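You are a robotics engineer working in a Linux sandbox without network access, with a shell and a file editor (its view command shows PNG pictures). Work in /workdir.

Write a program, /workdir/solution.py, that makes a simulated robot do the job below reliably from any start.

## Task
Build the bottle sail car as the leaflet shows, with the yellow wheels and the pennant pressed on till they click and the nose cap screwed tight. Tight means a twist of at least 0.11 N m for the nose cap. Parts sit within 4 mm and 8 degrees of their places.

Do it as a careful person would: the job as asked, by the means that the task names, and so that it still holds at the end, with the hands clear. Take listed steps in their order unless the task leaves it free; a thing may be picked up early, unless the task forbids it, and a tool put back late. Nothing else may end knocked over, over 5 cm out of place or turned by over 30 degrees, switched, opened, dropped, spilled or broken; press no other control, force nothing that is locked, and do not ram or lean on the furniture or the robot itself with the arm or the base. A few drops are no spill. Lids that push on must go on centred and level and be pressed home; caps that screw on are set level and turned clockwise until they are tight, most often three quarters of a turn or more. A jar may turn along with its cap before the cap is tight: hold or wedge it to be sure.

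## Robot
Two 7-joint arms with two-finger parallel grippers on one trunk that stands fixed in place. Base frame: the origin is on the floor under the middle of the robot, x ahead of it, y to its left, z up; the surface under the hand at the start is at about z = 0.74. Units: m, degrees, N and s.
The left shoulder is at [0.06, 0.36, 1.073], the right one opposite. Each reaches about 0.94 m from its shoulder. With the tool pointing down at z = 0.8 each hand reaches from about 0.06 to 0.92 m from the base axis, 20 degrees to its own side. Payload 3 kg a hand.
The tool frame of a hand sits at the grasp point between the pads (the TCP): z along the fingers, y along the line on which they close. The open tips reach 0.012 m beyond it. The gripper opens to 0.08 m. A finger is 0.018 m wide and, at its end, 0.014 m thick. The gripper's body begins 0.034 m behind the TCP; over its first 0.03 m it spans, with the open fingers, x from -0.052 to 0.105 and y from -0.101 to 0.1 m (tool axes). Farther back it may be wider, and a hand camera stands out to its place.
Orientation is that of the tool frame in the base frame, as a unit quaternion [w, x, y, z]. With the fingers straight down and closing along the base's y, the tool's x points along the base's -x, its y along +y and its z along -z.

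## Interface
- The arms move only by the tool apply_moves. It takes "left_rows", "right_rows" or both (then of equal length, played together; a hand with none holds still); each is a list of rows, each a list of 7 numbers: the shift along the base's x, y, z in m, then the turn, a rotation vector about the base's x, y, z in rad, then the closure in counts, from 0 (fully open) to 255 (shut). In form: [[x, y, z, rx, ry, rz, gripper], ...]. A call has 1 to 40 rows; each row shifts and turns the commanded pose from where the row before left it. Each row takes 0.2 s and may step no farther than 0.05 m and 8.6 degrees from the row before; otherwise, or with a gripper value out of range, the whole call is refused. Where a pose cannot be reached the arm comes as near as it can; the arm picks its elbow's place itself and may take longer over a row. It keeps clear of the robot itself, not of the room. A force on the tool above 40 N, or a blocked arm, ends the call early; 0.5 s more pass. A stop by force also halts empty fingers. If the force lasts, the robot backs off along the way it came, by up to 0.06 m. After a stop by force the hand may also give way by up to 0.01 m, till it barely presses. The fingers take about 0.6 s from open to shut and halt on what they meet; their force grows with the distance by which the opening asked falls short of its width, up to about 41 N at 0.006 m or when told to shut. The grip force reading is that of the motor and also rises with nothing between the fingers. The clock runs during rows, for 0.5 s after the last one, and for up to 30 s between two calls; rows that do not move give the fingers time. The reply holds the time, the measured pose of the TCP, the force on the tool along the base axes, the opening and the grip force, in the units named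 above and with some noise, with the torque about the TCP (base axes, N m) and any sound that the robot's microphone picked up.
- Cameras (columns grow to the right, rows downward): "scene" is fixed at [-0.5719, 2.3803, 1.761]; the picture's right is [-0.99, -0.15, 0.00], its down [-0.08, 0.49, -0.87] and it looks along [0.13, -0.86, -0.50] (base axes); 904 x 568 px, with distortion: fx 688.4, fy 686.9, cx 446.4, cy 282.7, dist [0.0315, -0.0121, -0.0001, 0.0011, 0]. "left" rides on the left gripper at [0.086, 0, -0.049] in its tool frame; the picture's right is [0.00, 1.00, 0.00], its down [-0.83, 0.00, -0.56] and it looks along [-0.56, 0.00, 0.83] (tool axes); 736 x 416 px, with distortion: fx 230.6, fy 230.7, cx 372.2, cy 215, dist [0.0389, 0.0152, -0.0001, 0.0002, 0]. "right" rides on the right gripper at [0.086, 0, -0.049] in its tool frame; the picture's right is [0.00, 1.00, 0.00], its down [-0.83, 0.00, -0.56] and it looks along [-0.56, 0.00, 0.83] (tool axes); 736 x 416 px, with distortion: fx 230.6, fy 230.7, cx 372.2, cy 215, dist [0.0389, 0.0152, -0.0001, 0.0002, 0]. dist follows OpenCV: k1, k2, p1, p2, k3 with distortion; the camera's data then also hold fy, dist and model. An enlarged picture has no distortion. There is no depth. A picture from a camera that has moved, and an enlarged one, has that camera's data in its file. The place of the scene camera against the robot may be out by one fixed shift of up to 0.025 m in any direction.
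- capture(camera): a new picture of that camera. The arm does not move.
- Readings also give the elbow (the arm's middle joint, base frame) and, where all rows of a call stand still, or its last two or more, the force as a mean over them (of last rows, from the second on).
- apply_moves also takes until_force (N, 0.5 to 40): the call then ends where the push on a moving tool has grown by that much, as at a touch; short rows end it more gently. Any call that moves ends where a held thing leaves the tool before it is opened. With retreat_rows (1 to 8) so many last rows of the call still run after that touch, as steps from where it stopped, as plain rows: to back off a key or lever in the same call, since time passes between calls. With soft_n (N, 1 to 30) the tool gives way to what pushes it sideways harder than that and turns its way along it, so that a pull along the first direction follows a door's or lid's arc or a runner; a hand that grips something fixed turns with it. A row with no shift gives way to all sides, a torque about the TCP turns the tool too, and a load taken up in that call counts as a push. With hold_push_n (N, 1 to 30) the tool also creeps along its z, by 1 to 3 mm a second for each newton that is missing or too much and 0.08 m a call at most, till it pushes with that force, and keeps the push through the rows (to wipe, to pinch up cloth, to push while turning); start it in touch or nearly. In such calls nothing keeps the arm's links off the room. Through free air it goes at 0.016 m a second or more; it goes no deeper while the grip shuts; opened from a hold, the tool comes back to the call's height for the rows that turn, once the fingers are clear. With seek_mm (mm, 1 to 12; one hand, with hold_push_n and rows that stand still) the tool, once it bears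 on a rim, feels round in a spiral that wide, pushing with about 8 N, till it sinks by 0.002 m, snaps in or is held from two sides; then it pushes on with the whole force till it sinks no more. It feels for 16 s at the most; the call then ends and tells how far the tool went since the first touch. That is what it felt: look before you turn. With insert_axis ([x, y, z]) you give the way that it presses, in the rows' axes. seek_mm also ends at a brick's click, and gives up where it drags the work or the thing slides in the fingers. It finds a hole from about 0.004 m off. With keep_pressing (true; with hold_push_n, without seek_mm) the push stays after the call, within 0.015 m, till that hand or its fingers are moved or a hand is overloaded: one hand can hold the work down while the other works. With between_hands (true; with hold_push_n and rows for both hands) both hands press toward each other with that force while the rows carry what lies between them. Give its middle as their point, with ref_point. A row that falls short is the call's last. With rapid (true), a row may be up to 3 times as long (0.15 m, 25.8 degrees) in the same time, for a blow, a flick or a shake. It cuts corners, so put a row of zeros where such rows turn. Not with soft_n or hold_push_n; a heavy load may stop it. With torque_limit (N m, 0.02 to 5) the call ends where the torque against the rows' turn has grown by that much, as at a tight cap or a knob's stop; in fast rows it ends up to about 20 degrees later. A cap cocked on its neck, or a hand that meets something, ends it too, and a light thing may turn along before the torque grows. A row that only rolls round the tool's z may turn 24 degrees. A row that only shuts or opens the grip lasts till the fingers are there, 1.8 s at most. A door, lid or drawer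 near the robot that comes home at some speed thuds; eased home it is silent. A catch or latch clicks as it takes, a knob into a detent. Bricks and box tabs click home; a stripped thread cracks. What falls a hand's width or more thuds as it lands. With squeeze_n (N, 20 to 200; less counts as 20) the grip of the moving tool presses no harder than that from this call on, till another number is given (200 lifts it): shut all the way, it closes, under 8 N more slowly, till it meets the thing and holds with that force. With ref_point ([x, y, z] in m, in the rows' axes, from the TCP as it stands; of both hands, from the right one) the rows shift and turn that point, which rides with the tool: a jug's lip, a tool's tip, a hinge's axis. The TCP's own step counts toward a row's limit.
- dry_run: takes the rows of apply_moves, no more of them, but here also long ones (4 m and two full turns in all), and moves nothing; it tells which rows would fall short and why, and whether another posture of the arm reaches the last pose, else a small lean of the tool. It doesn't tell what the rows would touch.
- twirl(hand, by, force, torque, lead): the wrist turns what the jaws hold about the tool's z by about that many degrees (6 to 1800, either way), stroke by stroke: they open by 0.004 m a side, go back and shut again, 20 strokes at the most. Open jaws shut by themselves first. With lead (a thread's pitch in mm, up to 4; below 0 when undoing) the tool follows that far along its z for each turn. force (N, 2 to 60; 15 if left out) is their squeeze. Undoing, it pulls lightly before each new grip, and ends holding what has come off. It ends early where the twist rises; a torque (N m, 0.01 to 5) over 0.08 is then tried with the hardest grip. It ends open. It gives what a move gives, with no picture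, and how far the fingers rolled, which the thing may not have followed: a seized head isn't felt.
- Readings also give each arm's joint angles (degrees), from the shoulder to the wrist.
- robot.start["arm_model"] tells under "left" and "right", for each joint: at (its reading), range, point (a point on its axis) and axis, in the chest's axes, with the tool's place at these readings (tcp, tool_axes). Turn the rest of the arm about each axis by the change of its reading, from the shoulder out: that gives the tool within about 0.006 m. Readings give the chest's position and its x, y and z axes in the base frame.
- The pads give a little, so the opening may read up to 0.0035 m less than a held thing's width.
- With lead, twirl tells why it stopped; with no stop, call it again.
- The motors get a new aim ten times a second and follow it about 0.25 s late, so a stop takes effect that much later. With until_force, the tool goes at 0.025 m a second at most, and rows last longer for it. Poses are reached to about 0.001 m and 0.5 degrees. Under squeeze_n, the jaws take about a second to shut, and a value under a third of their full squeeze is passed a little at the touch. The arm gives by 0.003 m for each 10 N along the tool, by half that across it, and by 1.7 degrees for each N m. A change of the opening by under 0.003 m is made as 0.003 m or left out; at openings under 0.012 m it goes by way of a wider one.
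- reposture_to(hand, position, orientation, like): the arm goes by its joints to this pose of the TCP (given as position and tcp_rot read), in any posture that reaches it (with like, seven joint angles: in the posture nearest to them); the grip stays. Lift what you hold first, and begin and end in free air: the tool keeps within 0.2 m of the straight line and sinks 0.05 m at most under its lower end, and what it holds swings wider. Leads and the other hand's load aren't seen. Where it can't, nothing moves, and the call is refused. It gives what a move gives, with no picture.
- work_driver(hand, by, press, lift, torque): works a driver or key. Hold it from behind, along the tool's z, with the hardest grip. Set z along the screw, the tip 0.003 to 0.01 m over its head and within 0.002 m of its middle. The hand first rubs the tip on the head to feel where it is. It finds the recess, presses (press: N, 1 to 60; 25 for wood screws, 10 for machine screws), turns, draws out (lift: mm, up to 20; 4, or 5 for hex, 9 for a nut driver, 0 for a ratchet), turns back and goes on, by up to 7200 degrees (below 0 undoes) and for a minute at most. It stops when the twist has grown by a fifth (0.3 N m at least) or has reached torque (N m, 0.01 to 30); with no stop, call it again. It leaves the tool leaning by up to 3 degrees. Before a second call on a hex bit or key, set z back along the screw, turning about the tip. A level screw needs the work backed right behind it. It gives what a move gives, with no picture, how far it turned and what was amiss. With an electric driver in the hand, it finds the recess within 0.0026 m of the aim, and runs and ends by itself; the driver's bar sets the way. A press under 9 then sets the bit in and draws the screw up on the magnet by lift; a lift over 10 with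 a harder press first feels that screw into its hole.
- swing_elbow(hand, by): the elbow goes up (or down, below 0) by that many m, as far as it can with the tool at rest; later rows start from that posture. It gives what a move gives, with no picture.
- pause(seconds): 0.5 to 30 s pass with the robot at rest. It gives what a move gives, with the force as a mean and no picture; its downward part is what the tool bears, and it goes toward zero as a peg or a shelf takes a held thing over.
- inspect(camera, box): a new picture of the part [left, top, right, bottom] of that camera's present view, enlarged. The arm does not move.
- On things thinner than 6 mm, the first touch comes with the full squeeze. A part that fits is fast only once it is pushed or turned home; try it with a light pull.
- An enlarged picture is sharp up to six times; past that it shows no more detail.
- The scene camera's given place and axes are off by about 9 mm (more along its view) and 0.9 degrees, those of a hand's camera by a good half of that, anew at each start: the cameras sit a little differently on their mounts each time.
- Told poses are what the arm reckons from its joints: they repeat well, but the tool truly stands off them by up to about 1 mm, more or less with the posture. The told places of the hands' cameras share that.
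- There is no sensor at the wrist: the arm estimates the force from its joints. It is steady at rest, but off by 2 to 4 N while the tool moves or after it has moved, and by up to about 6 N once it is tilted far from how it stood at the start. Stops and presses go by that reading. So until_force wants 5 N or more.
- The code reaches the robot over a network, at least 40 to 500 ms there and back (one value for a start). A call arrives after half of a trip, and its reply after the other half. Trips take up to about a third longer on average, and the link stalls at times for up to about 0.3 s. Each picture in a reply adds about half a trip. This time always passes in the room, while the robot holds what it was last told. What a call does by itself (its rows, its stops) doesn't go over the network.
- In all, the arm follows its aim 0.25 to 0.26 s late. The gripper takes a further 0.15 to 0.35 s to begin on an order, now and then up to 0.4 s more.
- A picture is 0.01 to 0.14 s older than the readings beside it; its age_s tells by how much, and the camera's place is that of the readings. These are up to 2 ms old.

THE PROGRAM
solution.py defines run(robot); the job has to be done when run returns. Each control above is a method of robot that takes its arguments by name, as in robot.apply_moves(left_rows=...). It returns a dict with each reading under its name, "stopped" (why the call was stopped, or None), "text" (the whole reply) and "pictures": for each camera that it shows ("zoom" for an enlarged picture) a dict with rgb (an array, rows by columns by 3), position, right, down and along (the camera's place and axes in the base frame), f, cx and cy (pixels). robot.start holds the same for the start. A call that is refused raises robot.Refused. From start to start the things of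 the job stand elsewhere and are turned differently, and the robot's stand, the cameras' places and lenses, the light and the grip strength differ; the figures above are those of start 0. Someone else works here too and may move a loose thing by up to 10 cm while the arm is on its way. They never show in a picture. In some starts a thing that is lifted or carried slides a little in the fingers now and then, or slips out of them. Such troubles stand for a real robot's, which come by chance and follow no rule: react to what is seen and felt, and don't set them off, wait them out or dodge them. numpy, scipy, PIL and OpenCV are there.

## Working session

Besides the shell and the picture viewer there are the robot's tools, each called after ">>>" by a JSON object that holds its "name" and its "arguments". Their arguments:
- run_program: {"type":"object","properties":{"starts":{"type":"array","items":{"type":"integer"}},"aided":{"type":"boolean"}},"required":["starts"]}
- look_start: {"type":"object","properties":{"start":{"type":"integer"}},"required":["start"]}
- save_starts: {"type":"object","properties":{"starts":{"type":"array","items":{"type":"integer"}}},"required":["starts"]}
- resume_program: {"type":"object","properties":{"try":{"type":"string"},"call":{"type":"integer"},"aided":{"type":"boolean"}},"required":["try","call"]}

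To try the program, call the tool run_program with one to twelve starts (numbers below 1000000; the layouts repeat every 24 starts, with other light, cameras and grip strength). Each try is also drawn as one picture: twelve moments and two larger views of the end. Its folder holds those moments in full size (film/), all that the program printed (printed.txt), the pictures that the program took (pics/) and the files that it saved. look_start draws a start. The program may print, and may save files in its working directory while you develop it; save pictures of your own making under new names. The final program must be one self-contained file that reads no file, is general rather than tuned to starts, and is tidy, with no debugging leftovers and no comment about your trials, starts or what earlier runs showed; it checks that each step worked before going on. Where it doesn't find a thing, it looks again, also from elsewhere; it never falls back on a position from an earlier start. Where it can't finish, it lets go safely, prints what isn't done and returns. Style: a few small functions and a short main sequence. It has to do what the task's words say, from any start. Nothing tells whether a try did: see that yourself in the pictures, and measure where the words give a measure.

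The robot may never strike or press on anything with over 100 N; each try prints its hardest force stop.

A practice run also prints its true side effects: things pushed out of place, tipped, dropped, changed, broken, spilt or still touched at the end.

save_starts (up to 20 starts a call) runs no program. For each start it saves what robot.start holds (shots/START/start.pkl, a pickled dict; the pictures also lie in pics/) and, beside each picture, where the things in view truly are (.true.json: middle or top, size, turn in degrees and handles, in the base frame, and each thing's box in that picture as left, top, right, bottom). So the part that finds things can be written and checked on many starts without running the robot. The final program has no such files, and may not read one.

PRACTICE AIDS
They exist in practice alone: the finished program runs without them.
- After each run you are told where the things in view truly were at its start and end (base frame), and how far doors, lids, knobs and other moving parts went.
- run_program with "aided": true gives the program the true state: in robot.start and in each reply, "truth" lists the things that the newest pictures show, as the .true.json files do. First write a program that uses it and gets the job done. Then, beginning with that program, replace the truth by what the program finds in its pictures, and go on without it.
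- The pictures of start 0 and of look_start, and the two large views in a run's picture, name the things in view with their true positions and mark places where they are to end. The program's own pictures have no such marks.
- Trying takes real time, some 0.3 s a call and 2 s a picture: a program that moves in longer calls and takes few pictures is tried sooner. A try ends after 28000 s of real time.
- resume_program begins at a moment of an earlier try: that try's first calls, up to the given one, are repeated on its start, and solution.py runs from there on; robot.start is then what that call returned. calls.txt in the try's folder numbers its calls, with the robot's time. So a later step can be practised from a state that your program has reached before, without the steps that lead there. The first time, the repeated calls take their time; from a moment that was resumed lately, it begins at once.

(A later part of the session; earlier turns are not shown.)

```bash
cd /workdir; cat /tmp/f1.txt /tmp/f2.txt | cut -c1-150; grep -v "recognise" runs/021_start56/log.txt | cut -c1-250 | sed -n 20,200p
```

```text
== layout 0
   fake: near limit right [  5.2  55.   38.1 102.6  13.3   2.4 113.8]
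   fake: near limit right [  4.3  55.6  38.6 102.8   8.9   2.2 117.3]
   fake: near limit right [  4.   55.8  38.7 102.8   7.4   2.2 118.5]
   fake: near limit right [  3.9  55.8  38.8 102.8   6.8   2.2 119. ]
   fake: near limit right [  3.5  51.8  39.3 104.4   9.2   4.  118.9]
   fake: near limit right [ -4.8  59.2  47.8 106.1   2.9  -0.9 116.3]
   fake: near limit right [-11.6  65.8  53.6 108.   -6.6  -5.8 117.9]
   fake: near limit right [-12.7  66.9  54.2 108.3 -10.1  -6.7 119.9]
   fake: near limit right [-11.8  70.9  52.9 106.1 -12.   -7.6 119. ]
   fake: near limit right [-11.8  71.   52.9 106.1 -12.2  -7.6 119.2]
   fake: near limit right [-11.8  71.   52.9 106.1 -12.3  -7.6 119.2]
   fake: near limit right [-11.6  72.1  52.6 105.4 -12.5  -7.8 118.7]
   fake: near limit right [-11.3  73.3  52.4 104.8 -12.8  -8.  118.1]
   fake: near limit right [-11.1  74.4  52.2 104.1 -12.9  -8.2 117.5]
   fake: near limit right [-11.   74.7  52.1 103.9 -12.9  -8.2 117.3]
   fake: near limit right [-11.   74.9  52.1 103.7 -13.   -8.3 117.2]
   fake: near limit right [-10.9  75.2  52.  103.6 -13.   -8.3 117. ]
   fake: near limit right [-10.9  75.2  52.  103.6 -13.   -8.3 117. ]
   fake: near limit right [-12.3  74.2  52.3 105.4 -13.4  -8.5 117.4]
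   fake: near limit right [-13.6  73.3  52.6 107.1 -13.8  -8.6 117.8]
   fake: near limit right [-14.9  72.3  52.9 108.8 -14.2  -8.7 118.1]
   fake: near limit right [-16.3  71.4  53.2 110.4 -14.6  -8.8 118.5]
   fake: near limit right [-17.6  70.5  53.6 112.  -14.9  -8.9 118.7]
   fake: near limit right [-18.8  66.5  55.1 114.1 -14.   -7.8 120.7]
   fake: near limit right [-18.6  64.6  54.2 114.9 -13.   -6.6 117.3]
   fake: near limit right [-18.2  62.5  53.2 115.7 -11.4  -5.6 113.4]
   fake: near limit right [ -6.8  63.   42.8 118.  -17.9 -15.2 121.3]
   fake: near limit right [ -5.4  65.6  42.3 116.2 -21.8 -18.2 131.8]
   fake: near limit right [ -4.4  66.2  41.3 115.3 -25.  -19.4 137.6]
   fake: near limit right [ -4.1  66.   40.7 115.1 -26.6 -19.5 139.5]
   fake: near limit right [ -3.9  65.9  40.4 115.  -27.3 -19.5 140.2]
   fake: near limit right [ -3.9  65.8  40.3 114.9 -27.6 -19.5 140.5]
   fake: near limit right [ -3.4  66.   40.3 114.3 -27.4 -19.3 140.6]
   fake: near limit right [ -2.9  66.2  40.3 113.7 -27.1 -19.1 140.6]
   fake: near limit right [ -2.4  66.4  40.3 113.1 -26.8 -18.9 140.6]
   fake: near limit right [ -2.2  66.5  40.3 112.8 -26.6 -18.8 140.5]
   fake: near limit right [ -2.2  66.5  40.4 112.8 -26.5 -18.8 140.5]
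   fake: near limit right [ -2.2  66.5  40.4 112.8 -26.5 -18.8 140.5]
   fake: near limit right [ -2.   66.5  40.4 112.5 -26.4 -18.7 140.4]
   fake: near limit right [ -2.   66.5  40.4 112.5 -26.4 -18.7 140.4]
   fake: near limit right [ -2.   66.5  40.4 112.5 -26.4 -18.7 140.4]
   fake: near limit right [ -1.8  66.6  40.4 112.3 -26.2 -18.6 140.4]
   fake: near limit right [ -1.8  66.6  40.4 112.3 -26.2 -18.6 140.4]
   fake: near limit right [ -1.8  66.6  40.4 112.3 -26.2 -18.6 140.4]
   fake: near limit right [ -1.6  66.7  40.4 112.  -26.1 -18.5 140.3]
   fake: near limit right [ -1.7  66.7  40.4 112.  -26.1 -18.5 140.3]
   fake: near limit right [ -1.7  66.7  40.4 112.  -26.1 -18.5 140.3]
   fake: near limit right [ -1.5  66.8  40.4 111.8 -25.9 -18.4 140.3]
   fake: near limit right [ -1.5  66.8  40.4 111.8 -25.9 -18.4 140.3]
   fake: near limit right [ -1.5  66.8  40.4 111.8 -25.9 -18.4 140.3]
   fake: near limit right [ -1.3  66.9  40.5 111.5 -25.8 -18.3 140.2]
   fake: near limit right [ -1.3  66.9  40.5 111.5 -25.8 -18.3 140.2]
   fake: near limit right [ -1.3  66.9  40.5 111.5 -25.7 -18.3 140.2]
   fake: near limit right [ -1.1  66.9  40.5 111.3 -25.6 -18.2 140.2]
   fake: near limit right [ -1.1  66.9  40.5 111.3 -25.6 -18.2 140.2]
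   fake: near limit right [ -1.1  66.9  40.5 111.3 -25.6 -18.2 140.2]
   fake: near limit right [ -0.9  67.   40.5 111.  -25.5 -18.1 140.1]
   fake: near limit right [ -0.9  67.   40.5 111.  -25.4 -18.1 140.1]
   fake: near limit right [ -0.9  67.   40.5 111.  -25.4 -18.1 140.1]
   fake: near limit right [ -0.7  67.1  40.5 110.8 -25.3 -18.  140.1]
   fake: near limit right [ -0.7  67.1  40.5 110.8 -25.3 -18.  140.1]
   fake: near limit right [ -0.7  67.1  40.5 110.8 -25.3 -18.  140. ]
   fake: near limit right [ -0.7  67.1  40.5 110.8 -25.3 -18.  140. ]
   fake: near limit right [ -0.7  67.1  40.5 110.8 -25.3 -18.  140. ]
   fake: near limit right [ -0.7  67.1  40.5 110.8 -25.3 -18.  140. ]
   fake: near limit right [ -0.7  67.1  40.5 110.8 -25.3 -18.  140. ]
   fake: near limit right [ -1.8  65.9  40.7 112.5 -25.7 -18.3 140.4]
   fake: near limit right [ -2.9  64.7  40.9 114.2 -26.2 -18.5 140.9]
   fake: near limit right [ -4.   63.6  41.2 115.8 -26.8 -18.7 141.4]
   fake: near limit right [ -5.2  62.4  41.5 117.4 -27.3 -18.8 141.8]
   fake: near limit right [ -6.4  61.3  41.9 119.  -27.8 -18.9 142.2]
   fake: near limit right [ -6.4  61.3  41.8 119.  -27.9 -18.9 142.3]
   fake: near limit right [ -6.5  57.7  40.7 120.5 -25.4 -16.1 134.6]
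   fake: near limit right [ -6.7  54.1  39.7 122.1 -21.3 -13.4 125.4]
   fake: near limit right [ -6.5  50.2  38.6 123.6 -16.9 -10.8 116.2]
no grip on the pennant serves; trying again
    TROUBLE no grip on the pennant serves
no grip on the pennant serves; trying again
    TROUBLE no grip on the pennant serves
no grip on the pennant serves; trying again
    TROUBLE no grip on the pennant serves
no grip on the pennant serves; trying again
    TROUBLE no grip on the pennant serves
Not done: pennant
   built 9 sim 744 s, calls 374, cpu 287 s
== layout 2
   fake: near limit left [ -49.1   12.5   47.5  142.7   20.8    1.  -203. ]
   fake: near limit left [ -31.5   10.9   32.1  139.4   37.2    4.5 -207.9]
   fake: near limit left [ -19.8   10.9   20.7  137.1   41.9    7.2 -203.4]
the left hand has no clear way; trying again
    TROUBLE the left hand has no clear way
   fake: near limit left [ 44.7  29.4 -16.7 126.2 -71.3  14.  114.8]
   fake: near limit left [ 45.6  30.1 -17.2 125.8 -72.4  13.7 116.7]
   fake: near limit left [ 45.6  30.1 -17.2 125.8 -72.4  13.6 116.7]
   fake: near limit left [ 45.6  30.1 -17.2 125.8 -72.4  13.6 116.7]
   fake: near limit left [ 45.6  30.1 -17.2 125.8 -72.4  13.6 116.7]
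   fake: near limit left [ 47.   32.6 -19.3 124.3 -72.3  11.9 117.2]
   fake: near limit left [ 50.1  35.5 -23.1 123.  -70.4   9.3 116.8]
   fake: near limit left [ 55.   37.5 -28.3 123.3 -65.3   6.3 114. ]
no grip on the pennant serves; trying again
    TROUBLE no grip on the pennant serves
no grip on the pennant serves; trying again
    TROUBLE no grip on the pennant serves
no grip on the pennant serves; trying again
    TROUBLE no grip on the pennant serves
Not done: pennant
   built 9 sim 814 s, calls 397, cpu 248 s
== layout 3
the left hand has no clear way; trying again
    TROUBLE the left hand has no clear way
   fake: near limit left [-25.6  42.2  43.6 136.9  -3.2  -2.2 114.7]
   fake: near limit left [-25.1  42.4  43.2 136.5  -4.9  -2.2 116.5]
   fake: near limit left [-24.9  42.5  43.1 136.3  -5.3  -2.1 117. ]
   fake: near limit left [-24.8  42.5  43.  136.2  -5.4  -2.1 117.2]
   fake: near limit left [-24.6  42.6  43.  136.1  -5.4  -2.1 117.3]
   fake: near limit left [-24.4  42.6  42.9 136.   -5.3  -2.1 117.3]
   fake: near limit left [-24.2  42.6  42.8 135.9  -5.3  -2.1 117.4]
   fake: near limit left [-24.   42.6  42.8 135.8  -5.2  -2.1 117.5]
   fake: near limit left [-23.9  42.6  42.7 135.7  -5.2  -2.1 117.5]
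   fake: near limit left [-23.7  42.7  42.7 135.6  -5.1  -2.1 117.6]
   fake: near limit left [-23.5  42.7  42.6 135.5  -5.1  -2.1 117.6]
   fake: near limit left [-22.8  42.8  42.4 135.   -4.9  -2.  117.9]
   fake: near limit left [-22.   42.8  42.1 134.6  -4.6  -2.  118.1]
   fake: near limit left [-21.3  42.9  41.9 134.1  -4.4  -1.9 118.3]
   fake: near limit left [-20.5  43.   41.7 133.7  -4.2  -1.9 118.5]
   fake: near limit left [-19.8  43.1  41.4 133.2  -3.9  -1.8 118.7]
   fake: near limit left [-19.   43.2  41.2 132.7  -3.7  -1.8 118.9]
   fake: near limit left [-18.3  43.3  40.9 132.2  -3.4  -1.7 119. ]
   fake: near limit left [-17.5  43.4  40.7 131.8  -3.1  -1.6 119.2]
   fake: near limit left [-16.8  43.5  40.4 131.3  -2.9  -1.5 119.4]
   fake: near limit left [-16.1  43.6  40.2 130.8  -2.6  -1.5 119.5]
   fake: near limit left [-15.3  43.7  39.9 130.3  -2.3  -1.4 119.7]
   fake: near limit left [-14.6  43.8  39.7 129.8  -2.   -1.3 119.8]
   fake: near limit left [-13.8  43.9  39.4 129.3  -1.7  -1.2 120. ]
   fake: near limit left [-13.1  44.   39.1 128.8  -1.4  -1.1 120.1]
   fake: near limit left [-12.4  44.1  38.9 128.2  -1.1  -0.9 120.2]
   fake: near limit left [-11.6  44.2  38.6 127.7  -0.8  -0.8 120.3]
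   fake: near limit left [-10.9  44.3  38.3 127.2  -0.5  -0.7 120.4]
   fake: near limit left [-10.9  44.3  38.3 127.2  -0.5  -0.7 120.4]
   fake: near limit left [-12.2  43.   39.4 128.3  -0.   -0.2 120. ]
   fake: near limit left [-13.6  41.8  40.5 129.3   0.6   0.4 119.5]
   fake: near limit left [-15.1  40.5  41.6 130.3   1.4   1.  118.9]
   fake: near limit left [-16.5  39.2  42.9 131.2   2.3   1.6 118.2]
   fake: near limit left [-18.   37.9  44.1 132.1   3.4   2.3 117.3]
   fake: near limit left [-18.   37.9  44.1 132.1   3.7   2.3 117.1]
   fake: near limit left [-24.7  46.8  47.3 132.8  -3.   -3.8 113.3]
   fake: near limit left [-24.8  47.8  47.  132.4  -7.3  -4.4 118.9]
   fake: near limit left [-24.9  47.9  46.9 132.4  -8.7  -4.4 120.1]
   fake: near limit left [-25.   47.9  46.8 132.4  -9.1  -4.4 120.4]
   fake: near limit left [-25.   47.9  46.8 132.4  -9.2  -4.4 120.5]
   fake: near limit left [-22.7  49.4  45.3 130.8  -9.4  -5.1 120.7]
   fake: near limit left [-20.5  50.9  43.8 129.2  -9.6  -5.7 120.9]
   fake: near limit left [-20.   51.3  43.4 128.8  -9.7  -5.9 121. ]
   fake: near limit left [-19.4  51.7  43.1 128.3  -9.7  -6.  121.1]
   fake: near limit left [-18.9  52.1  42.7 127.9  -9.8  -6.2 121.2]
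   fake: near limit left [-18.3  52.5  42.4 127.4  -9.8  -6.3 121.2]
   fake: near limit left [-17.8  52.9  42.  127.   -9.8  -6.5 121.3]
   fake: near limit left [-17.3  53.4  41.7 126.5  -9.8  -6.6 121.3]
   fake: near limit left [-17.3  53.4  41.7 126.5  -9.8  -6.6 121.3]
   fake: near limit left [-19.6  55.3  43.2 126.8 -11.6  -7.7 120.8]
   fake: near limit left [-21.8  57.3  44.5 127.  -13.4  -8.8 120.2]
   fake: near limit left [-23.9  59.4  45.7 127.2 -15.1  -9.7 119.5]
   fake: near limit left [-25.9  61.5  46.9 127.4 -16.5 -10.5 118.6]
   fake: near limit left [-27.9  63.7  48.1 127.5 -17.8 -11.1 117.4]
   fake: near limit left [-29.9  66.1  49.2 127.6 -18.9 -11.7 115.9]
   fake: near limit left [-31.9  68.5  50.3 127.7 -19.7 -12.  114.2]
   fake: near limit left [-31.8  68.7  50.2 127.6 -19.6 -12.1 113.9]
   fake: near limit left [-31.8  68.7  50.3 127.6 -19.5 -12.1 113.8]
   fake: near limit left [-33.3  67.9  50.8 128.9 -19.5 -11.8 113.7]
   fake: near limit left [-34.8  67.   51.4 130.2 -19.5 -11.5 113.5]
   fake: near limit left [-36.3  66.2  52.  131.5 -19.5 -11.1 113.3]
   fake: near limit left [-37.9  65.4  52.7 132.7 -19.4 -10.7 113.1]
   fake: near limit left [-39.5  64.6  53.4 134.  -19.4 -10.2 112.9]
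   fake: near limit left [-41.4  61.3  56.2 135.8 -18.9  -8.8 115. ]
   fake: near limit left [-43.7  58.3  59.3 137.4 -18.5  -7.2 117.1]
   fake: near limit left [-46.3  55.5  62.8 138.8 -18.   -5.2 119. ]
   fake: near limit left [-44.7  52.   60.6 139.4 -16.2  -3.  112.7]
no grip on the pennant serves; trying again
    TROUBLE no grip on the pennant serves
no grip on the pennant serves; trying again
    TROUBLE no grip on the pennant serves
no grip on the pennant serves; trying again
    TROUBLE no grip on the pennant serves
Not done: pennant
   built 9 sim 784 s, calls 385, cpu 195 s
== layout 4
the left hand has no clear way; trying again
    TROUBLE the left hand has no clear way
   built 10 sim 800 s, calls 391, cpu 130 s
== layout 5
the left hand has no clear way; trying again
    TROUBLE the left hand has no clear way
the left hand has no clear way; trying again
    TROUBLE the left hand has no clear way
the left hand has no clear way; trying again
    TROUBLE the left hand has no clear way
the left hand has no clear way; trying again
    TROUBLE the left hand has no clear way
Not done: pennant
   built 9 sim 794 s, calls 395, cpu 124 s
== layout 6
the left hand has no clear way; trying again
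    TROUBLE the left hand has no clear way
   built 10 sim 783 s, calls 390, cpu 120 s
== layout 7
the left hand has no clear way; trying again
    TROUBLE the left hand has no clear way
no grip on the cap serves; trying again
    TROUBLE no grip on the cap serves
no grip on the cap serves; trying again
    TROUBLE no grip on the cap serves
no grip on the cap serves; trying again
    TROUBLE no grip on the cap serves
Not done: cap, fin, mast, sail, pennant
   built 5 sim 444 s, calls 197, cpu 120 s
== layout 8
   fake: near limit left [ -36.9    9.7   33.5  142.3   36.6    3.6 -208. ]
   fake: near limit left [ -23.1    9.3   20.1  140.8   41.8    6.1 -204.1]
   fake: near limit left [  3.7  55.9  42.  107.6   7.    2.1 112.9]
   fake: near limit left [  3.5  56.1  42.  107.6   5.8   2.1 113.9]
   fake: near limit left [  5.1  57.8  41.2 105.6   5.3   1.9 114.3]
   fake: near limit left [  6.7  59.5  40.3 103.5   5.1   1.9 114.4]
   fake: near limit left [  7.3  60.   40.  102.8   5.1   1.9 114.4]
   fake: near limit left [  7.8  60.5  39.8 102.1   5.1   1.9 114.4]
   fake: near limit left [  8.3  61.1  39.5 101.3   5.2   1.9 114.4]
   fake: near limit left [  8.8  61.6  39.3 100.6   5.2   1.9 114.3]
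   fake: near limit left [  9.4  62.1  39.   99.9   5.3   1.9 114.3]
   fake: near limit left [  9.4  62.1  39.   99.9   5.3   1.9 114.2]
   fake: near limit left [  9.2  61.   39.2 100.5   5.8   2.3 114.4]
   fake: near limit left [  9.1  59.8  39.3 101.1   6.4   2.6 114.4]
   fake: near limit left [  9.   58.7  39.5 101.7   7.1   3.  114.4]
   fake: near limit left [  8.9  57.5  39.6 102.2   7.8   3.5 114.4]
   fake: near limit left [  8.8  56.4  39.7 102.7   8.6   3.9 114.2]
   fake: near limit left [  8.6  52.2  40.1 104.2  11.4   5.7 113.9]
   fake: near limit left [  8.9  47.9  40.  105.3  15.6   7.9 112.6]
   fake: near limit left [  21.5   66.8    5.4   30.     0.8  134.4 -172.5]
   fake: near limit left [  21.5   66.8    5.4   30.     0.8  134.4 -172.5]
   fake: near limit left [  20.6   64.8    5.3   30.     0.9  133.  -166.9]
   fake: near limit left [  19.4   59.7    5.3   36.8    1.   128.9 -161.4]
   built 10 sim 839 s, calls 395, cpu 125 s
== layout 9
   fake: near limit left [ -30.9   10.9   34.9  139.9   35.8    3.8 -206.1]
   fake: near limit left [ -17.2   10.7   21.7  137.3   42.1    6.7 -202.9]
the left hand has no clear way; trying again
    TROUBLE the left hand has no clear way
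< truncated lines 248-493 >
...11.0   fit#33 (1.3s) chassis 0.97 d=[-1.1 -0.   0.  -0.   0.   0.1]
 221.0   fit#34 (1.4s) chassis 0.97 d=[ 0.  0.  0. -0.  0.  0.]
 225.4   fit#35 (1.6s) chassis 0.97 d=[ 0.  0.  0. -0.  0. -0.]
 233.1 SAVED front_axle t=233.10
 233.1 survey 
 233.1 make_room  [front axle rear axle rear wheel front wheel] 180
 233.1 plan_work_place  [   ] 180
 233.1   -> [pose[620. 160. 761.] h180  [bottle]] (3.7s)
 233.1 fetch  bottle 
 233.1 grasp plan(left c=0.16 w=26 at [615. 204. 863.] z[ 0. -0. -1.] x[-0.6  0.8 -0. ] -> [680. 675. 864.] z[ 0.  0. -1.] x[-0.7 -0.7 -0. ]) bottle
 248.7   fit#36 (0.3s) bottle 0.73 d=[-2.3  1.2  0.9 -0.1  0.2 -0.4]
 252.2      l 5 {'until_force': 8} [612.6 205.9 864.1] w43.9 F [-1.9 -0.2  1.2] M [-0.11, -0.23, -0.14]  
 254.3      l 1 {'squeeze_n': 20} [613.1 206.  864.5] w24.8 F [-0.7  0.5  1.3] M [-0.2, -0.11, -0.14]  
 256.1   fit#37 (0.3s) bottle 0.48 d=[-1.4 -0.5 -0.  -0.3  1.1  0.4]
 256.1 put plan(left c=0.16 w=26 at [615. 204. 863.] z[ 0. -0. -1.] x[-0.6  0.8 -0. ] -> [680. 675. 864.] z[ 0.  0. -1.] x[-0.7 -0.7 -0. ]) bottle
 262.6   fit#38 (0.2s) bottle 0.65 d=[ 1.1  0.7 -3.1 -0.2  0.5 -0. ]
 266.1      l 4 {'until_force': 7} [677.4 674.  867. ] w24.6 F [-0.8  0.8  2. ] M [0.06, -0.08, -0.12]  
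 266.1 let_go left
 269.1   fit#39 (0.2s) bottle 0.68 d=[-1.1 -0.8  0.5  0.1 -0.2 -2.3]
 269.1 fetch  chassis 
 269.1 plan_regrip  chassis  []
 269.1   -> plan(left c=2.10 w=22 at [726.  75. 773.] z[-0. -0. -1.] x[-0.1  1.  -0. ] -> [601. 120. 773.] z[-0.  0. -1.] x[ 1. -0. -0.]) (4.6s)
 269.1 grasp plan(left c=2.10 w=22 at [726.  75. 773.] z[-0. -0. -1.] x[-0.1  1.  -0. ] -> [601. 120. 773.] z[-0.  0. -1.] x[ 1. -0. -0.]) chassis
 285.4   fit#40 (0.3s) chassis 1.00 d=[-0.4 -0.7  0.   0.   0.1  0.3]
 289.1      l 6 {'until_force': 8} [726.5  74.1 772.7] w39.8 F [-1.3  1.1  2.2] M [-0.15, -0.06, -0.17]  
 290.5      l 1 {'squeeze_n': 200} [726.3  74.1 772.4] w21.6 F [-1.6  0.8  2.4] M [-0.09, -0.09, -0.16]  
 292.2   fit#41 (0.3s) chassis 0.92 d=[ 0.2 -0.   0.2 -0.1  0.1  0.5]
 292.2 put plan(left c=2.10 w=22 at [726.  75. 773.] z[-0. -0. -1.] x[-0.1  1.  -0. ] -> [601. 120. 773.] z[-0.  0. -1.] x[ 1. -0. -0.]) chassis
 297.4   fit#42 (0.3s) chassis 0.89 d=[ 1.7  0.6 -0.4  0.1 -0.  -0.1]
 300.7      l 3 {'until_force': 7} [599.1 119.6 772.6] w21.6 F [-0.6  0.7  2.9] M [0.06, 0.01, -0.05]  
 300.7 let_go left
 303.6   fit#43 (0.3s) chassis 0.99 d=[-0.   0.1 -0.3  0.4  0.   0. ]
 310.2 grasp plan(right c=1.47 w=64 at [659.  89. 780.] z[ 0.   0.6 -0.8] x[0.  0.8 0.6] -> [630. 130. 810.] z[-0.   0.6 -0.8] x[-0.   0.8  0.6]) chassis
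 316.7   fit#44 (0.5s) chassis 0.99 d=[-0.9  0.3  0.4 -0.2  0.2 -0.3]
 320.4      r 5 {'until_force': 8} [658.8  90.2 781.2] w80.0 F [-0.4 -0.7  0.8] M [-0.09, -0.17, 0.16]  
 322.3      r 1 {'squeeze_n': 200} [658.8  89.9 781. ] w63.3 F [ 0.4  0.1 -0.2] M [0.02, -0.1, 0.3]  
 324.0   fit#45 (0.5s) chassis 0.97 d=[ 0.5  0.3  0.5  0.3  0.  -0. ]
 327.0 fetch  axle 
 327.0 grasp plan(left c=1.63 w=42 at [594. 428. 769.] z[ 0.5 -0.1 -0.9] x[ 0.9 -0.1  0.5] -> [687. 200. 777.] z[-0.  -0.5 -0.9] x[-0.  -0.9  0.5]) axle
 336.1   fit#46 (0.3s) axle 0.80 d=[0.3 0.9 0.2 0.1 0.4 0.3]
 339.8      l 6 {'until_force': 8} [594.3 430.1 768.9] w59.8 F [-0.4 -0.3  1. ] M [0.07, -0.12, -0.1]  
 341.7      l 1 {'squeeze_n': 200} [594.  429.8 769. ] w40.9 F [-0.6 -0.3  0.6] M [0.06, -0.18, -0.13]  
 343.4   fit#47 (0.4s) axle 0.89 d=[ 0.7  0.5  1.5  0.4  1.6 -0.4]
 343.4 line_up plan(left c=1.63 w=42 at [594. 428. 769.] z[ 0.5 -0.1 -0.9] x[ 0.9 -0.1  0.5] -> [687. 200. 777.] z[-0.  -0.5 -0.9] x[-0.  -0.9  0.5]) axle 
 356.8   fit#48 (0.9s) axle 0.93 d=[ 1.4  0.6 -0.1 -0.8  0.4  0.4] chassis 0.99 d=[ 0.9 -2.4 -0.4 -0.2  0.2  0.3]
 360.1   fit#49 (0.9s) axle 0.96 d=[ 0.2  0.9 -0.1  0.   0.1 -0.1] chassis 0.99 d=[0.1 0.1 0.2 0.1 0.  0. ]
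 360.1 slide_in plan(left c=1.63 w=42 at [594. 428. 769.] z[ 0.5 -0.1 -0.9] x[ 0.9 -0.1  0.5] -> [687. 200. 777.] z[-0.  -0.5 -0.9] x[-0.  -0.9  0.5]) axle 
 364.4      l 9 {'until_force': 6} [685.9 265.2 774.2] w40.9 F [ 0.   4.5 -1. ] M [0.19, -0.08, 0.04]  
 364.4   fit#50 (1.0s) axle 0.97 d=[-0.4 -0.5  0.1  0.3  0.3  0.1] chassis 0.99 d=[-0.1  0.   0.1 -0.  -0.   0. ]
 367.2   fit#51 (1.0s) axle 0.96 d=[-0.1 -0.3 -0.   0.1  0.5 -0. ] chassis 0.98 d=[ 0.2 -0.4  0.3 -0.  -0.  -0.1]
 371.5      l 9 {'until_force': 6} [685.9 265.7 774. ] w40.9 F [ 0.4  3.4 -1. ] M [-0.07, 0.01, -0.09]  
 371.5   fit#52 (0.9s) axle 0.98 d=[ 0.1  0.2 -0.3  0.1  0.2  0. ] chassis 0.99 d=[-0.1  0.2 -0.5 -0.1 -0.1  0. ]
 374.5   fit#53 (1.0s) axle 0.96 d=[ 0.1 -0.3  0.2 -0.1  0.1  0.1] chassis 0.99 d=[ 0.1 -0.3 -0.1  0.1  0.2  0. ]
 378.7      l 9 {'until_force': 6} [686.5 265.8 774.1] w40.9 F [-1.2  3.7  0.5] M [0.13, -0.12, -0.04]  
 378.7   fit#54 (1.0s) axle 0.95 d=[-0.2 -0.   0.3  0.1  0.2 -0.1] chassis 0.99 d=[-0.1  0.1  0.5 -0.1 -0.1  0.1]
 381.6   fit#55 (0.9s) axle 0.93 d=[ 0.3  0.5 -0.5 -0.1  0.1  0. ] chassis 0.99 d=[ 0.2 -0.2 -0.4  0.1 -0.1 -0.2]
 385.9      l 9 {'until_force': 6} [685.8 266.1 774.8] w40.9 F [-3.   2.6  0.9] M [-0.03, -0.28, -0.04] stopped in row 9 (left hand): the force on the tool changed by as much as was asked; the commanded pose now lies on the row's line, as far along a
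 385.9   fit#56 (0.9s) axle 0.94 d=[-0.3 -0.1  0.   0.  -0.1  0.1] chassis 0.99 d=[-0.4  0.2 -0.1 -0.2  0.1  0.1]
 388.7   fit#57 (0.9s) axle 0.93 d=[ 0.4  0.1  0.1  0.  -0.5  0.1] chassis 0.99 d=[ 0.4  0.2  0.1  0.2 -0.1 -0.1]
 392.9      l 9 {'until_force': 6} [686.8 262.4 773. ] w40.9 F [-1.   1.6  0.8] M [-0.2, -0.14, 0.0]  
 392.9   fit#58 (1.1s) axle 0.94 d=[-0.2 -0.   0.1 -0.   0.4 -0.1] chassis 0.99 d=[-0.3 -0.1 -0.  -0.   0.1  0.1]
 398.9      l 17 {'until_force': 7} [686.9 194.9 775.2] w40.9 F [-0.4  2.9 -0.4] M [0.02, -0.19, 0.22]  
 398.9   fit#59 (1.2s) axle 0.96 d=[-0.  -0.3 -0.2  0.3  0.1 -0.1] chassis 0.96 d=[-0.3 -0.   0.2 -0.1 -0.  -0. ]
 398.9 let_go left 10
 403.8 fetch  axle 
 403.8 plan_regrip  axle  []
 403.8   -> plan(left c=1.20 w=42 at [609. 502. 769.] z[ 0.2 -0.  -1. ] x[-1.   0.2 -0.2] -> [705.  30. 762.] z[-0.1  0.  -1. ] x[-1.   0.   0.1]) (4.4s)
 403.8 grasp plan(left c=1.20 w=42 at [609. 502. 769.] z[ 0.2 -0.  -1. ] x[-1.   0.2 -0.2] -> [705.  30. 762.] z[-0.1  0.  -1. ] x[-1.   0.   0.1]) axle
 415.7   fit#60 (0.2s) axle 0.98 d=[-0.7  0.1  0.6  0.1  0.4  0.4]
 419.4      l 6 {'until_force': 8} [608.7 502.4 769. ] w60.0 F [-0.2  0.4  1.9] M [0.02, -0.11, -0.09]  
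 421.3      l 1 {'squeeze_n': 200} [608.8 502.3 769. ] w40.9 F [-0.3  0.4  1.9] M [0.02, -0.12, -0.09]  
 423.1   fit#61 (0.3s) axle 0.81 d=[ 0.5 -0.4 -0.1  0.5  3.3 -0.1]
 423.1 put plan(left c=1.20 w=42 at [609. 502. 769.] z[ 0.2 -0.  -1. ] x[-1.   0.2 -0.2] -> [705.  30. 762.] z[-0.1  0.  -1. ] x[-1.   0.   0.1]) axle
 423.1 put TROUBLE the left hand has no clear way
 423.1 fetch TROUBLE the left hand has no clear way
 423.1 TROUBLE the left hand has no clear way
 423.1 empty_hands 
 423.1 set_down left axle
 423.1 put plan(left c=0.16 w=41 at [784. 610. 762.] z[-0. -0. -1.] x[ 0. -1.  0.] -> [784. 610. 762.] z[-0. -0. -1.] x[ 0. -1.  0.]) axle
 431.0   fit#62 (0.3s) axle 0.82 d=[ 0.6 -1.5  0.4 -0.3  0.   0.1]
 434.8      l 4 {'until_force': 7} [783.8 610.8 761.1] w40.9 F [-2.3  0.   0.9] M [0.1, -0.15, 0.03]  
 434.8 let_go left
 437.8   fit#63 (0.2s) axle 1.00 d=[ 0.7  0.7 -0.6  0.3 -0.   0.3]
 437.8 let_go left
 442.6 set_down right chassis
 442.6 put plan(right c=2.06 w=63 at [631. 121. 780.] z[ 0.   0.8 -0.6] x[0.  0.6 0.8] -> [631. 121. 780.] z[ 0.   0.8 -0.6] x[0.  0.6 0.8]) chassis
 447.1   fit#64 (0.3s) chassis 0.97 d=[-0.3  2.2  0.3  0.  -0.1 -0.3]
 450.6      r 4 {'until_force': 7} [632.  118.2 779.6] w63.3 F [ 0.6 -1.6  4. ] M [0.09, -0.03, 0.35]  
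 450.6 let_go right
 453.6   fit#65 (0.3s) chassis 0.99 d=[-0.6  0.1 -0.5 -1.  -0.  -0.3]
 453.6 let_go right
 458.3 SAVED rear_axle t=458.30
 458.3 survey 
 468.6 make_room  [front axle rear axle rear wheel front wheel] 180
 468.6 plan_work_place  [   ] 180
 468.6   -> [pose[622. 156. 761.] h180  []] (1.2s)
 468.6 fetch  chassis 
 468.6 grasp plan(right c=1.65 w=64 at [632. 119. 781.] z[ 0.   0.7 -0.7] x[0.  0.7 0.7] -> [632. 127. 811.] z[ 0.   0.5 -0.9] x[0.  0.9 0.5]) chassis
 481.7   fit#66 (0.3s) chassis 0.99 d=[ 0.3  0.   0.   0.  -0.   0. ]
 485.2      r 5 {'until_force': 8} [632.7 119.  781.2] w80.0 F [-0.2 -0.1  2.1] M [-0.14, -0.17, 0.2]  
 487.1      r 1 {'squeeze_n': 200} [632.7 118.9 781.2] w63.3 F [-0.1  0.   2.1] M [-0.15, -0.19, 0.2]  
 488.8   fit#67 (0.3s) chassis 0.94 d=[ 0.7  0.   0.4  0.2 -0.   0. ]
 491.7 fetch  axle 
 491.7 grasp plan(left c=0.47 w=42 at [786. 607. 762.] z[-0.   0.3 -1. ] x[-0.   1.   0.3] -> [556. 197. 777.] z[-0.  -0.5 -0.9] x[-0.  -0.9  0.5]) axle
 498.3   fit#68 (0.2s) axle 0.77 d=[-1.   1.2 -0.6  0.6  0.   0.2]
 501.9      l 6 {'until_force': 8} [784.9 608.5 761.7] w59.8 F [-0.7  0.8  1.4] M [-0.16, 0.14, -0.03]  
 503.8      l 1 {'squeeze_n': 200} [784.5 608.3 761.4] w40.9 F [-0.6  1.3  0.3] M [-0.12, 0.01, -0.24]  
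 505.5   fit#69 (0.2s) axle 0.99 d=[ 0.3  1.7  1.9 -1.5  0.1 -0. ]
 505.5 line_up plan(left c=0.47 w=42 at [786. 607. 762.] z[-0.   0.3 -1. ] x[-0.   1.   0.3] -> [556. 197. 777.] z[-0.  -0.5 -0.9] x[-0.  -0.9  0.5]) axle 
 515.4   fit#70 (0.9s) axle 0.94 d=[ 1.7 -0.6 -0.7 -1.   0.7  0. ] chassis 0.96 d=[ 1.4 -1.5 -0.2 -0.  -0.2  0.5]
 518.6   fit#71 (0.9s) axle 0.95 d=[-0.4 -0.5  0.1  0.2  0.2 -0.1] chassis 0.97 d=[ 0.2 -0.3 -0.1 -0.3  0.  -0. ]
 518.6 slide_in plan(left c=0.47 w=42 at [786. 607. 762.] z[-0.   0.3 -1. ] x[-0.   1.   0.3] -> [556. 197. 777.] z[-0.  -0.5 -0.9] x[-0.  -0.9  0.5]) axle 
 522.8      l 9 {'until_force': 6} [555.9 264.3 773.7] w40.9 F [-2.6  4.4  0. ] M [-0.25, -0.13, -0.2]  
 522.8   fit#72 (0.9s) axle 0.93 d=[ 0.7  0.3  0.1 -0.1  0.  -0.1] chassis 0.97 d=[-0.6  0.   0.4 -0.   0.1  0. ]
 528.7      l 18 {'until_force': 7} [555.5 194.2 773.5] w40.9 F [-3.7  5.   1.2] M [0.08, -0.14, 0.05]  
 528.7   fit#73 (1.3s) axle 0.98 d=[ 0.2  0.1 -0.1  0.2  0.3  0.1] chassis 0.96 d=[-0.3  0.  -0.3 -0.1  0.1 -0.1]
 528.7 let_go left 10
 533.7 TROUBLE the left hand has no clear way
 533.7 empty_hands 
 533.7 let_go left
 538.6 set_down right chassis
 538.6 put plan(right c=1.48 w=63 at [631. 119. 781.] z[-0.   0.7 -0.7] x[0.  0.7 0.7] -> [631. 119. 781.] z[-0.   0.7 -0.7] x[0.  0.7 0.7]) chassis
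 543.0   fit#74 (0.4s) chassis 0.94 d=[-0.8  1.4  0.4  0.1  0.2 -0.4]
 546.6      r 4 {'until_force': 7} [631.7 117.8 780.8] w63.3 F [1.  0.4 3.6] M [-0.04, 0.09, 0.18]  
 546.6 let_go right
 549.7   fit#75 (0.3s) chassis 0.96 d=[-0.2 -0.  -0.1 -0.2 -0.   0.2]
 549.7 let_go right
 554.2 SAVED rear_wheel t=554.20
 554.2 survey 
 564.6 station  [rear wheel front wheel] 180
 564.6 make_room  [rear wheel front wheel] 180
 564.6 plan_work_place  [ ] 180
 564.6   -> [pose[622. 155. 761.] h180  []] (0.9s)
 564.6 fetch  yellow wheel 
 564.6 plan_regrip  yellow wheel  []
 564.6   -> plan(left c=2.09 w=42 at [756. 404. 768.] z[ 0. -0. -1.] x[-1.   0.2 -0. ] -> [710.  30. 761.] z[-0.  0. -1.] x[ 0.9 -0.5 -0. ]) (4.8s)
 564.6 grasp plan(left c=2.09 w=42 at [756. 404. 768.] z[ 0. -0. -1.] x[-1.   0.2 -0. ] -> [710.  30. 761.] z[-0.  0. -1.] x[ 0.9 -0.5 -0. ]) yellow wheel
 580.9   fit#76 (0.3s) yellow wheel 0.99 d=[-1.6 -0.5  1.  -0.1 -0.4  0.9]
 584.6      l 6 {'until_force': 8} [753.5 403.5 769.2] w59.8 F [-0.8  1.1  1.5] M [-0.2, 0.24, -0.03]  
 586.5      l 1 {'squeeze_n': 200} [753.1 403.7 769. ] w40.9 F [-0.8  0.2  1.6] M [-0.04, -0.06, 0.02]  
 588.2   fit#77 (0.3s) yellow wheel 0.71 d=[ 0.1 -1.3  0.5 -0.   1.5  0.1]
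 588.2 put plan(left c=2.09 w=42 at [756. 404. 768.] z[ 0. -0. -1.] x[-1.   0.2 -0. ] -> [710.  30. 761.] z[-0.  0. -1.] x[ 0.9 -0.5 -0. ]) yellow wheel
 596.1   fit#78 (0.3s) yellow wheel 0.66 d=[ 1.5 -1.7 -0.4  0.2  0.  -0. ]
 599.4      l 3 {'until_force': 7} [708.8  30.  760.5] w40.9 F [-1.9  0.9  1.3] M [-0.18, -0.24, -0.15]  
 599.4 let_go left
 602.5   fit#79 (0.3s) yellow wheel 1.00 d=[-0.9 -2.4 -0.9  0.3  0.5 -0.1]
 611.0 grasp plan(right c=1.48 w=42 at [706.  29. 759.] z[ 0.7 -0.4 -0.7] x[ 0.6 -0.3  0.8] -> [556. 118. 762.] z[ 0.   0.8 -0.6] x[0.  0.6 0.8]) yellow wheel
 618.1   fit#80 (0.3s) yellow wheel 0.81 d=[-0.2  0.8  1.3 -0.4 -0.7 -0.2]
 621.9      r 6 {'until_force': 8} [706.3  30.  760. ] w60.0 F [ 0.2 -0.5 -0.6] M [0.33, -0.02, -0.24]  
 623.8      r 1 {'squeeze_n': 200} [706.4  30.1 760.5] w40.7 F [ 0.9 -1.   0.7] M [0.36, 0.08, -0.22]  
 625.5   fit#81 (0.3s) yellow wheel 0.98 d=[ 0.8  0.7  0.6  0.2 -0.2  0.3]
 631.8 hold left axle pose[ 66. -44.   4.] h90
 631.8 grasp plan(left c=0.83 w=42 at [556. 194. 762.] z[-0.  -0.6 -0.8] x[-0.  -0.8  0.6] -> [556. 194. 762.] z[-0.  -0.6 -0.8] x[-0.  -0.8  0.6]) axle
 638.4   fit#82 (0.5s) axle 0.64 d=[ 1.2 -2.2 -0.   0.6 -0.   0.3] chassis 0.99 d=[ 1.2 -1.4  0.2  0.3 -0.   0.4]
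 642.2      l 5 {'until_force': 8} [557.6 192.8 761.4] w59.8 F [-1.4  1.3  2.4] M [-0.11, -0.08, -0.1]  
 644.1      l 1 {'squeeze_n': 200} [557.5 191.9 761.1] w41.2 F [-0.4  1.6  1.3] M [-0.16, 0.01, -0.09]  
 646.3   fit#83 (0.6s) axle 0.76 d=[ 1.6  0.3 -0.4  0.1  1.  -0.5] chassis 0.97 d=[ 1.6 -0.6 -1.7  0.4  1.  -0.4]
 646.3 press_on plan(right c=1.48 w=42 at [706.  29. 759.] z[ 0.7 -0.4 -0.7] x[ 0.6 -0.3  0.8] -> [556. 118. 762.] z[ 0.   0.8 -0.6] x[0.  0.6 0.8]) yellow wheel rear wheel
 646.3 line_up plan(right c=1.48 w=42 at [706.  29. 759.] z[ 0.7 -0.4 -0.7] x[ 0.6 -0.3  0.8] -> [556. 118. 762.] z[ 0.   0.8 -0.6] x[0.  0.6 0.8]) yellow wheel 
 653.2   fit#84 (1.4s) yellow wheel 0.90 d=[ 0.6  0.8  0.1 -0.1 -0.3 -1. ] axle 0.98 d=[-0.6  1.5  0.1 -0.  -0.  -0.5] chassis 0.84 d=[-0.8  1.   0.1  0.1 -0.  -0.5]
 656.9   fit#85 (1.5s) yellow wheel 0.83 d=[-0.1 -0.1 -0.   0.7 -0.2  0.3] axle 0.62 d=[ 0.  -0.   0.1 -0.   0.1  0.1] chassis 0.91 d=[ 0.1  0.1  0.  -0.   0.1  0.1]
 661.9 push 1.5 out 10.9 off 0.3 F 0.2 [ 0.2 -0.2  0.3] [-1.9  0.6  0.6]
 663.2 push 3.0 out 9.7 off 0.3 F -0.0 [0.2 0.  0.5] [-2.1  0.5  0.5]
 664.6 push 4.5 out 7.3 off 0.4 F 0.5 [ 0.3 -0.5 -0.1] [-2.   0.4  0.5]
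 665.9 push 6.0 out 6.2 off 0.2 F 0.5 [ 0.1 -0.5  0.8] [-2.1  0.6  0.5]
 667.2 push 7.5 out 5.2 off 0.5 F -0.1 [0.3 0.1 0.9] [-2.2  0.5  0.6]
 668.5 push 9.0 out 3.7 off 0.2 F -0.6 [-0.4  0.6  1.4] [-1.9  0.8  0.6]
 669.8 push 10.5 out 1.7 off 0.2 F -0.5 [-0.3  0.5  0.2] [-1.8  0.8  0.6]
 671.2 push 12.0 out 1.2 off 0.2 F 0.5 [ 0.4 -0.5  0.6] [-2.2  2.4  0.6]
 672.5 push 13.5 out 1.3 off 0.2 F 2.8 [-0.1 -2.8  0.2] [-2.5  4.4  0.9]
 673.9 push 15.0 out 1.1 off 0.1 F 3.7 [-0.6 -3.7  0.5] [-2.3  6.   1.4]
 675.2 push 16.5 out 1.2 off 0.2 F 5.1 [-1.1 -5.1  1.1] [-1.3  6.4  1.7]
 676.6 push 18.0 out 1.3 off 0.1 F 6.9 [-0.8 -6.9  0.9] [-2.1  7.6  0.9]
 677.9 push 19.5 out 1.1 off 0.2 F 8.5 [-1.3 -8.5  0.6] [-2.4  9.5  1. ]
 679.2 push 21.0 out 1.1 off 0.3 F 9.6 [-1.6 -9.6  1.1] [-2.3 10.4  0.8]
 680.5 push 22.5 out 1.1 off 0.2 F 10.6 [ -1.1 -10.6   1.2] [-2.9 11.8  0.8]
 681.8 push 24.0 out 1.0 off 0.3 F 11.8 [ -1.7 -11.8   1.2] [-2.3 13.1  0.2]
```

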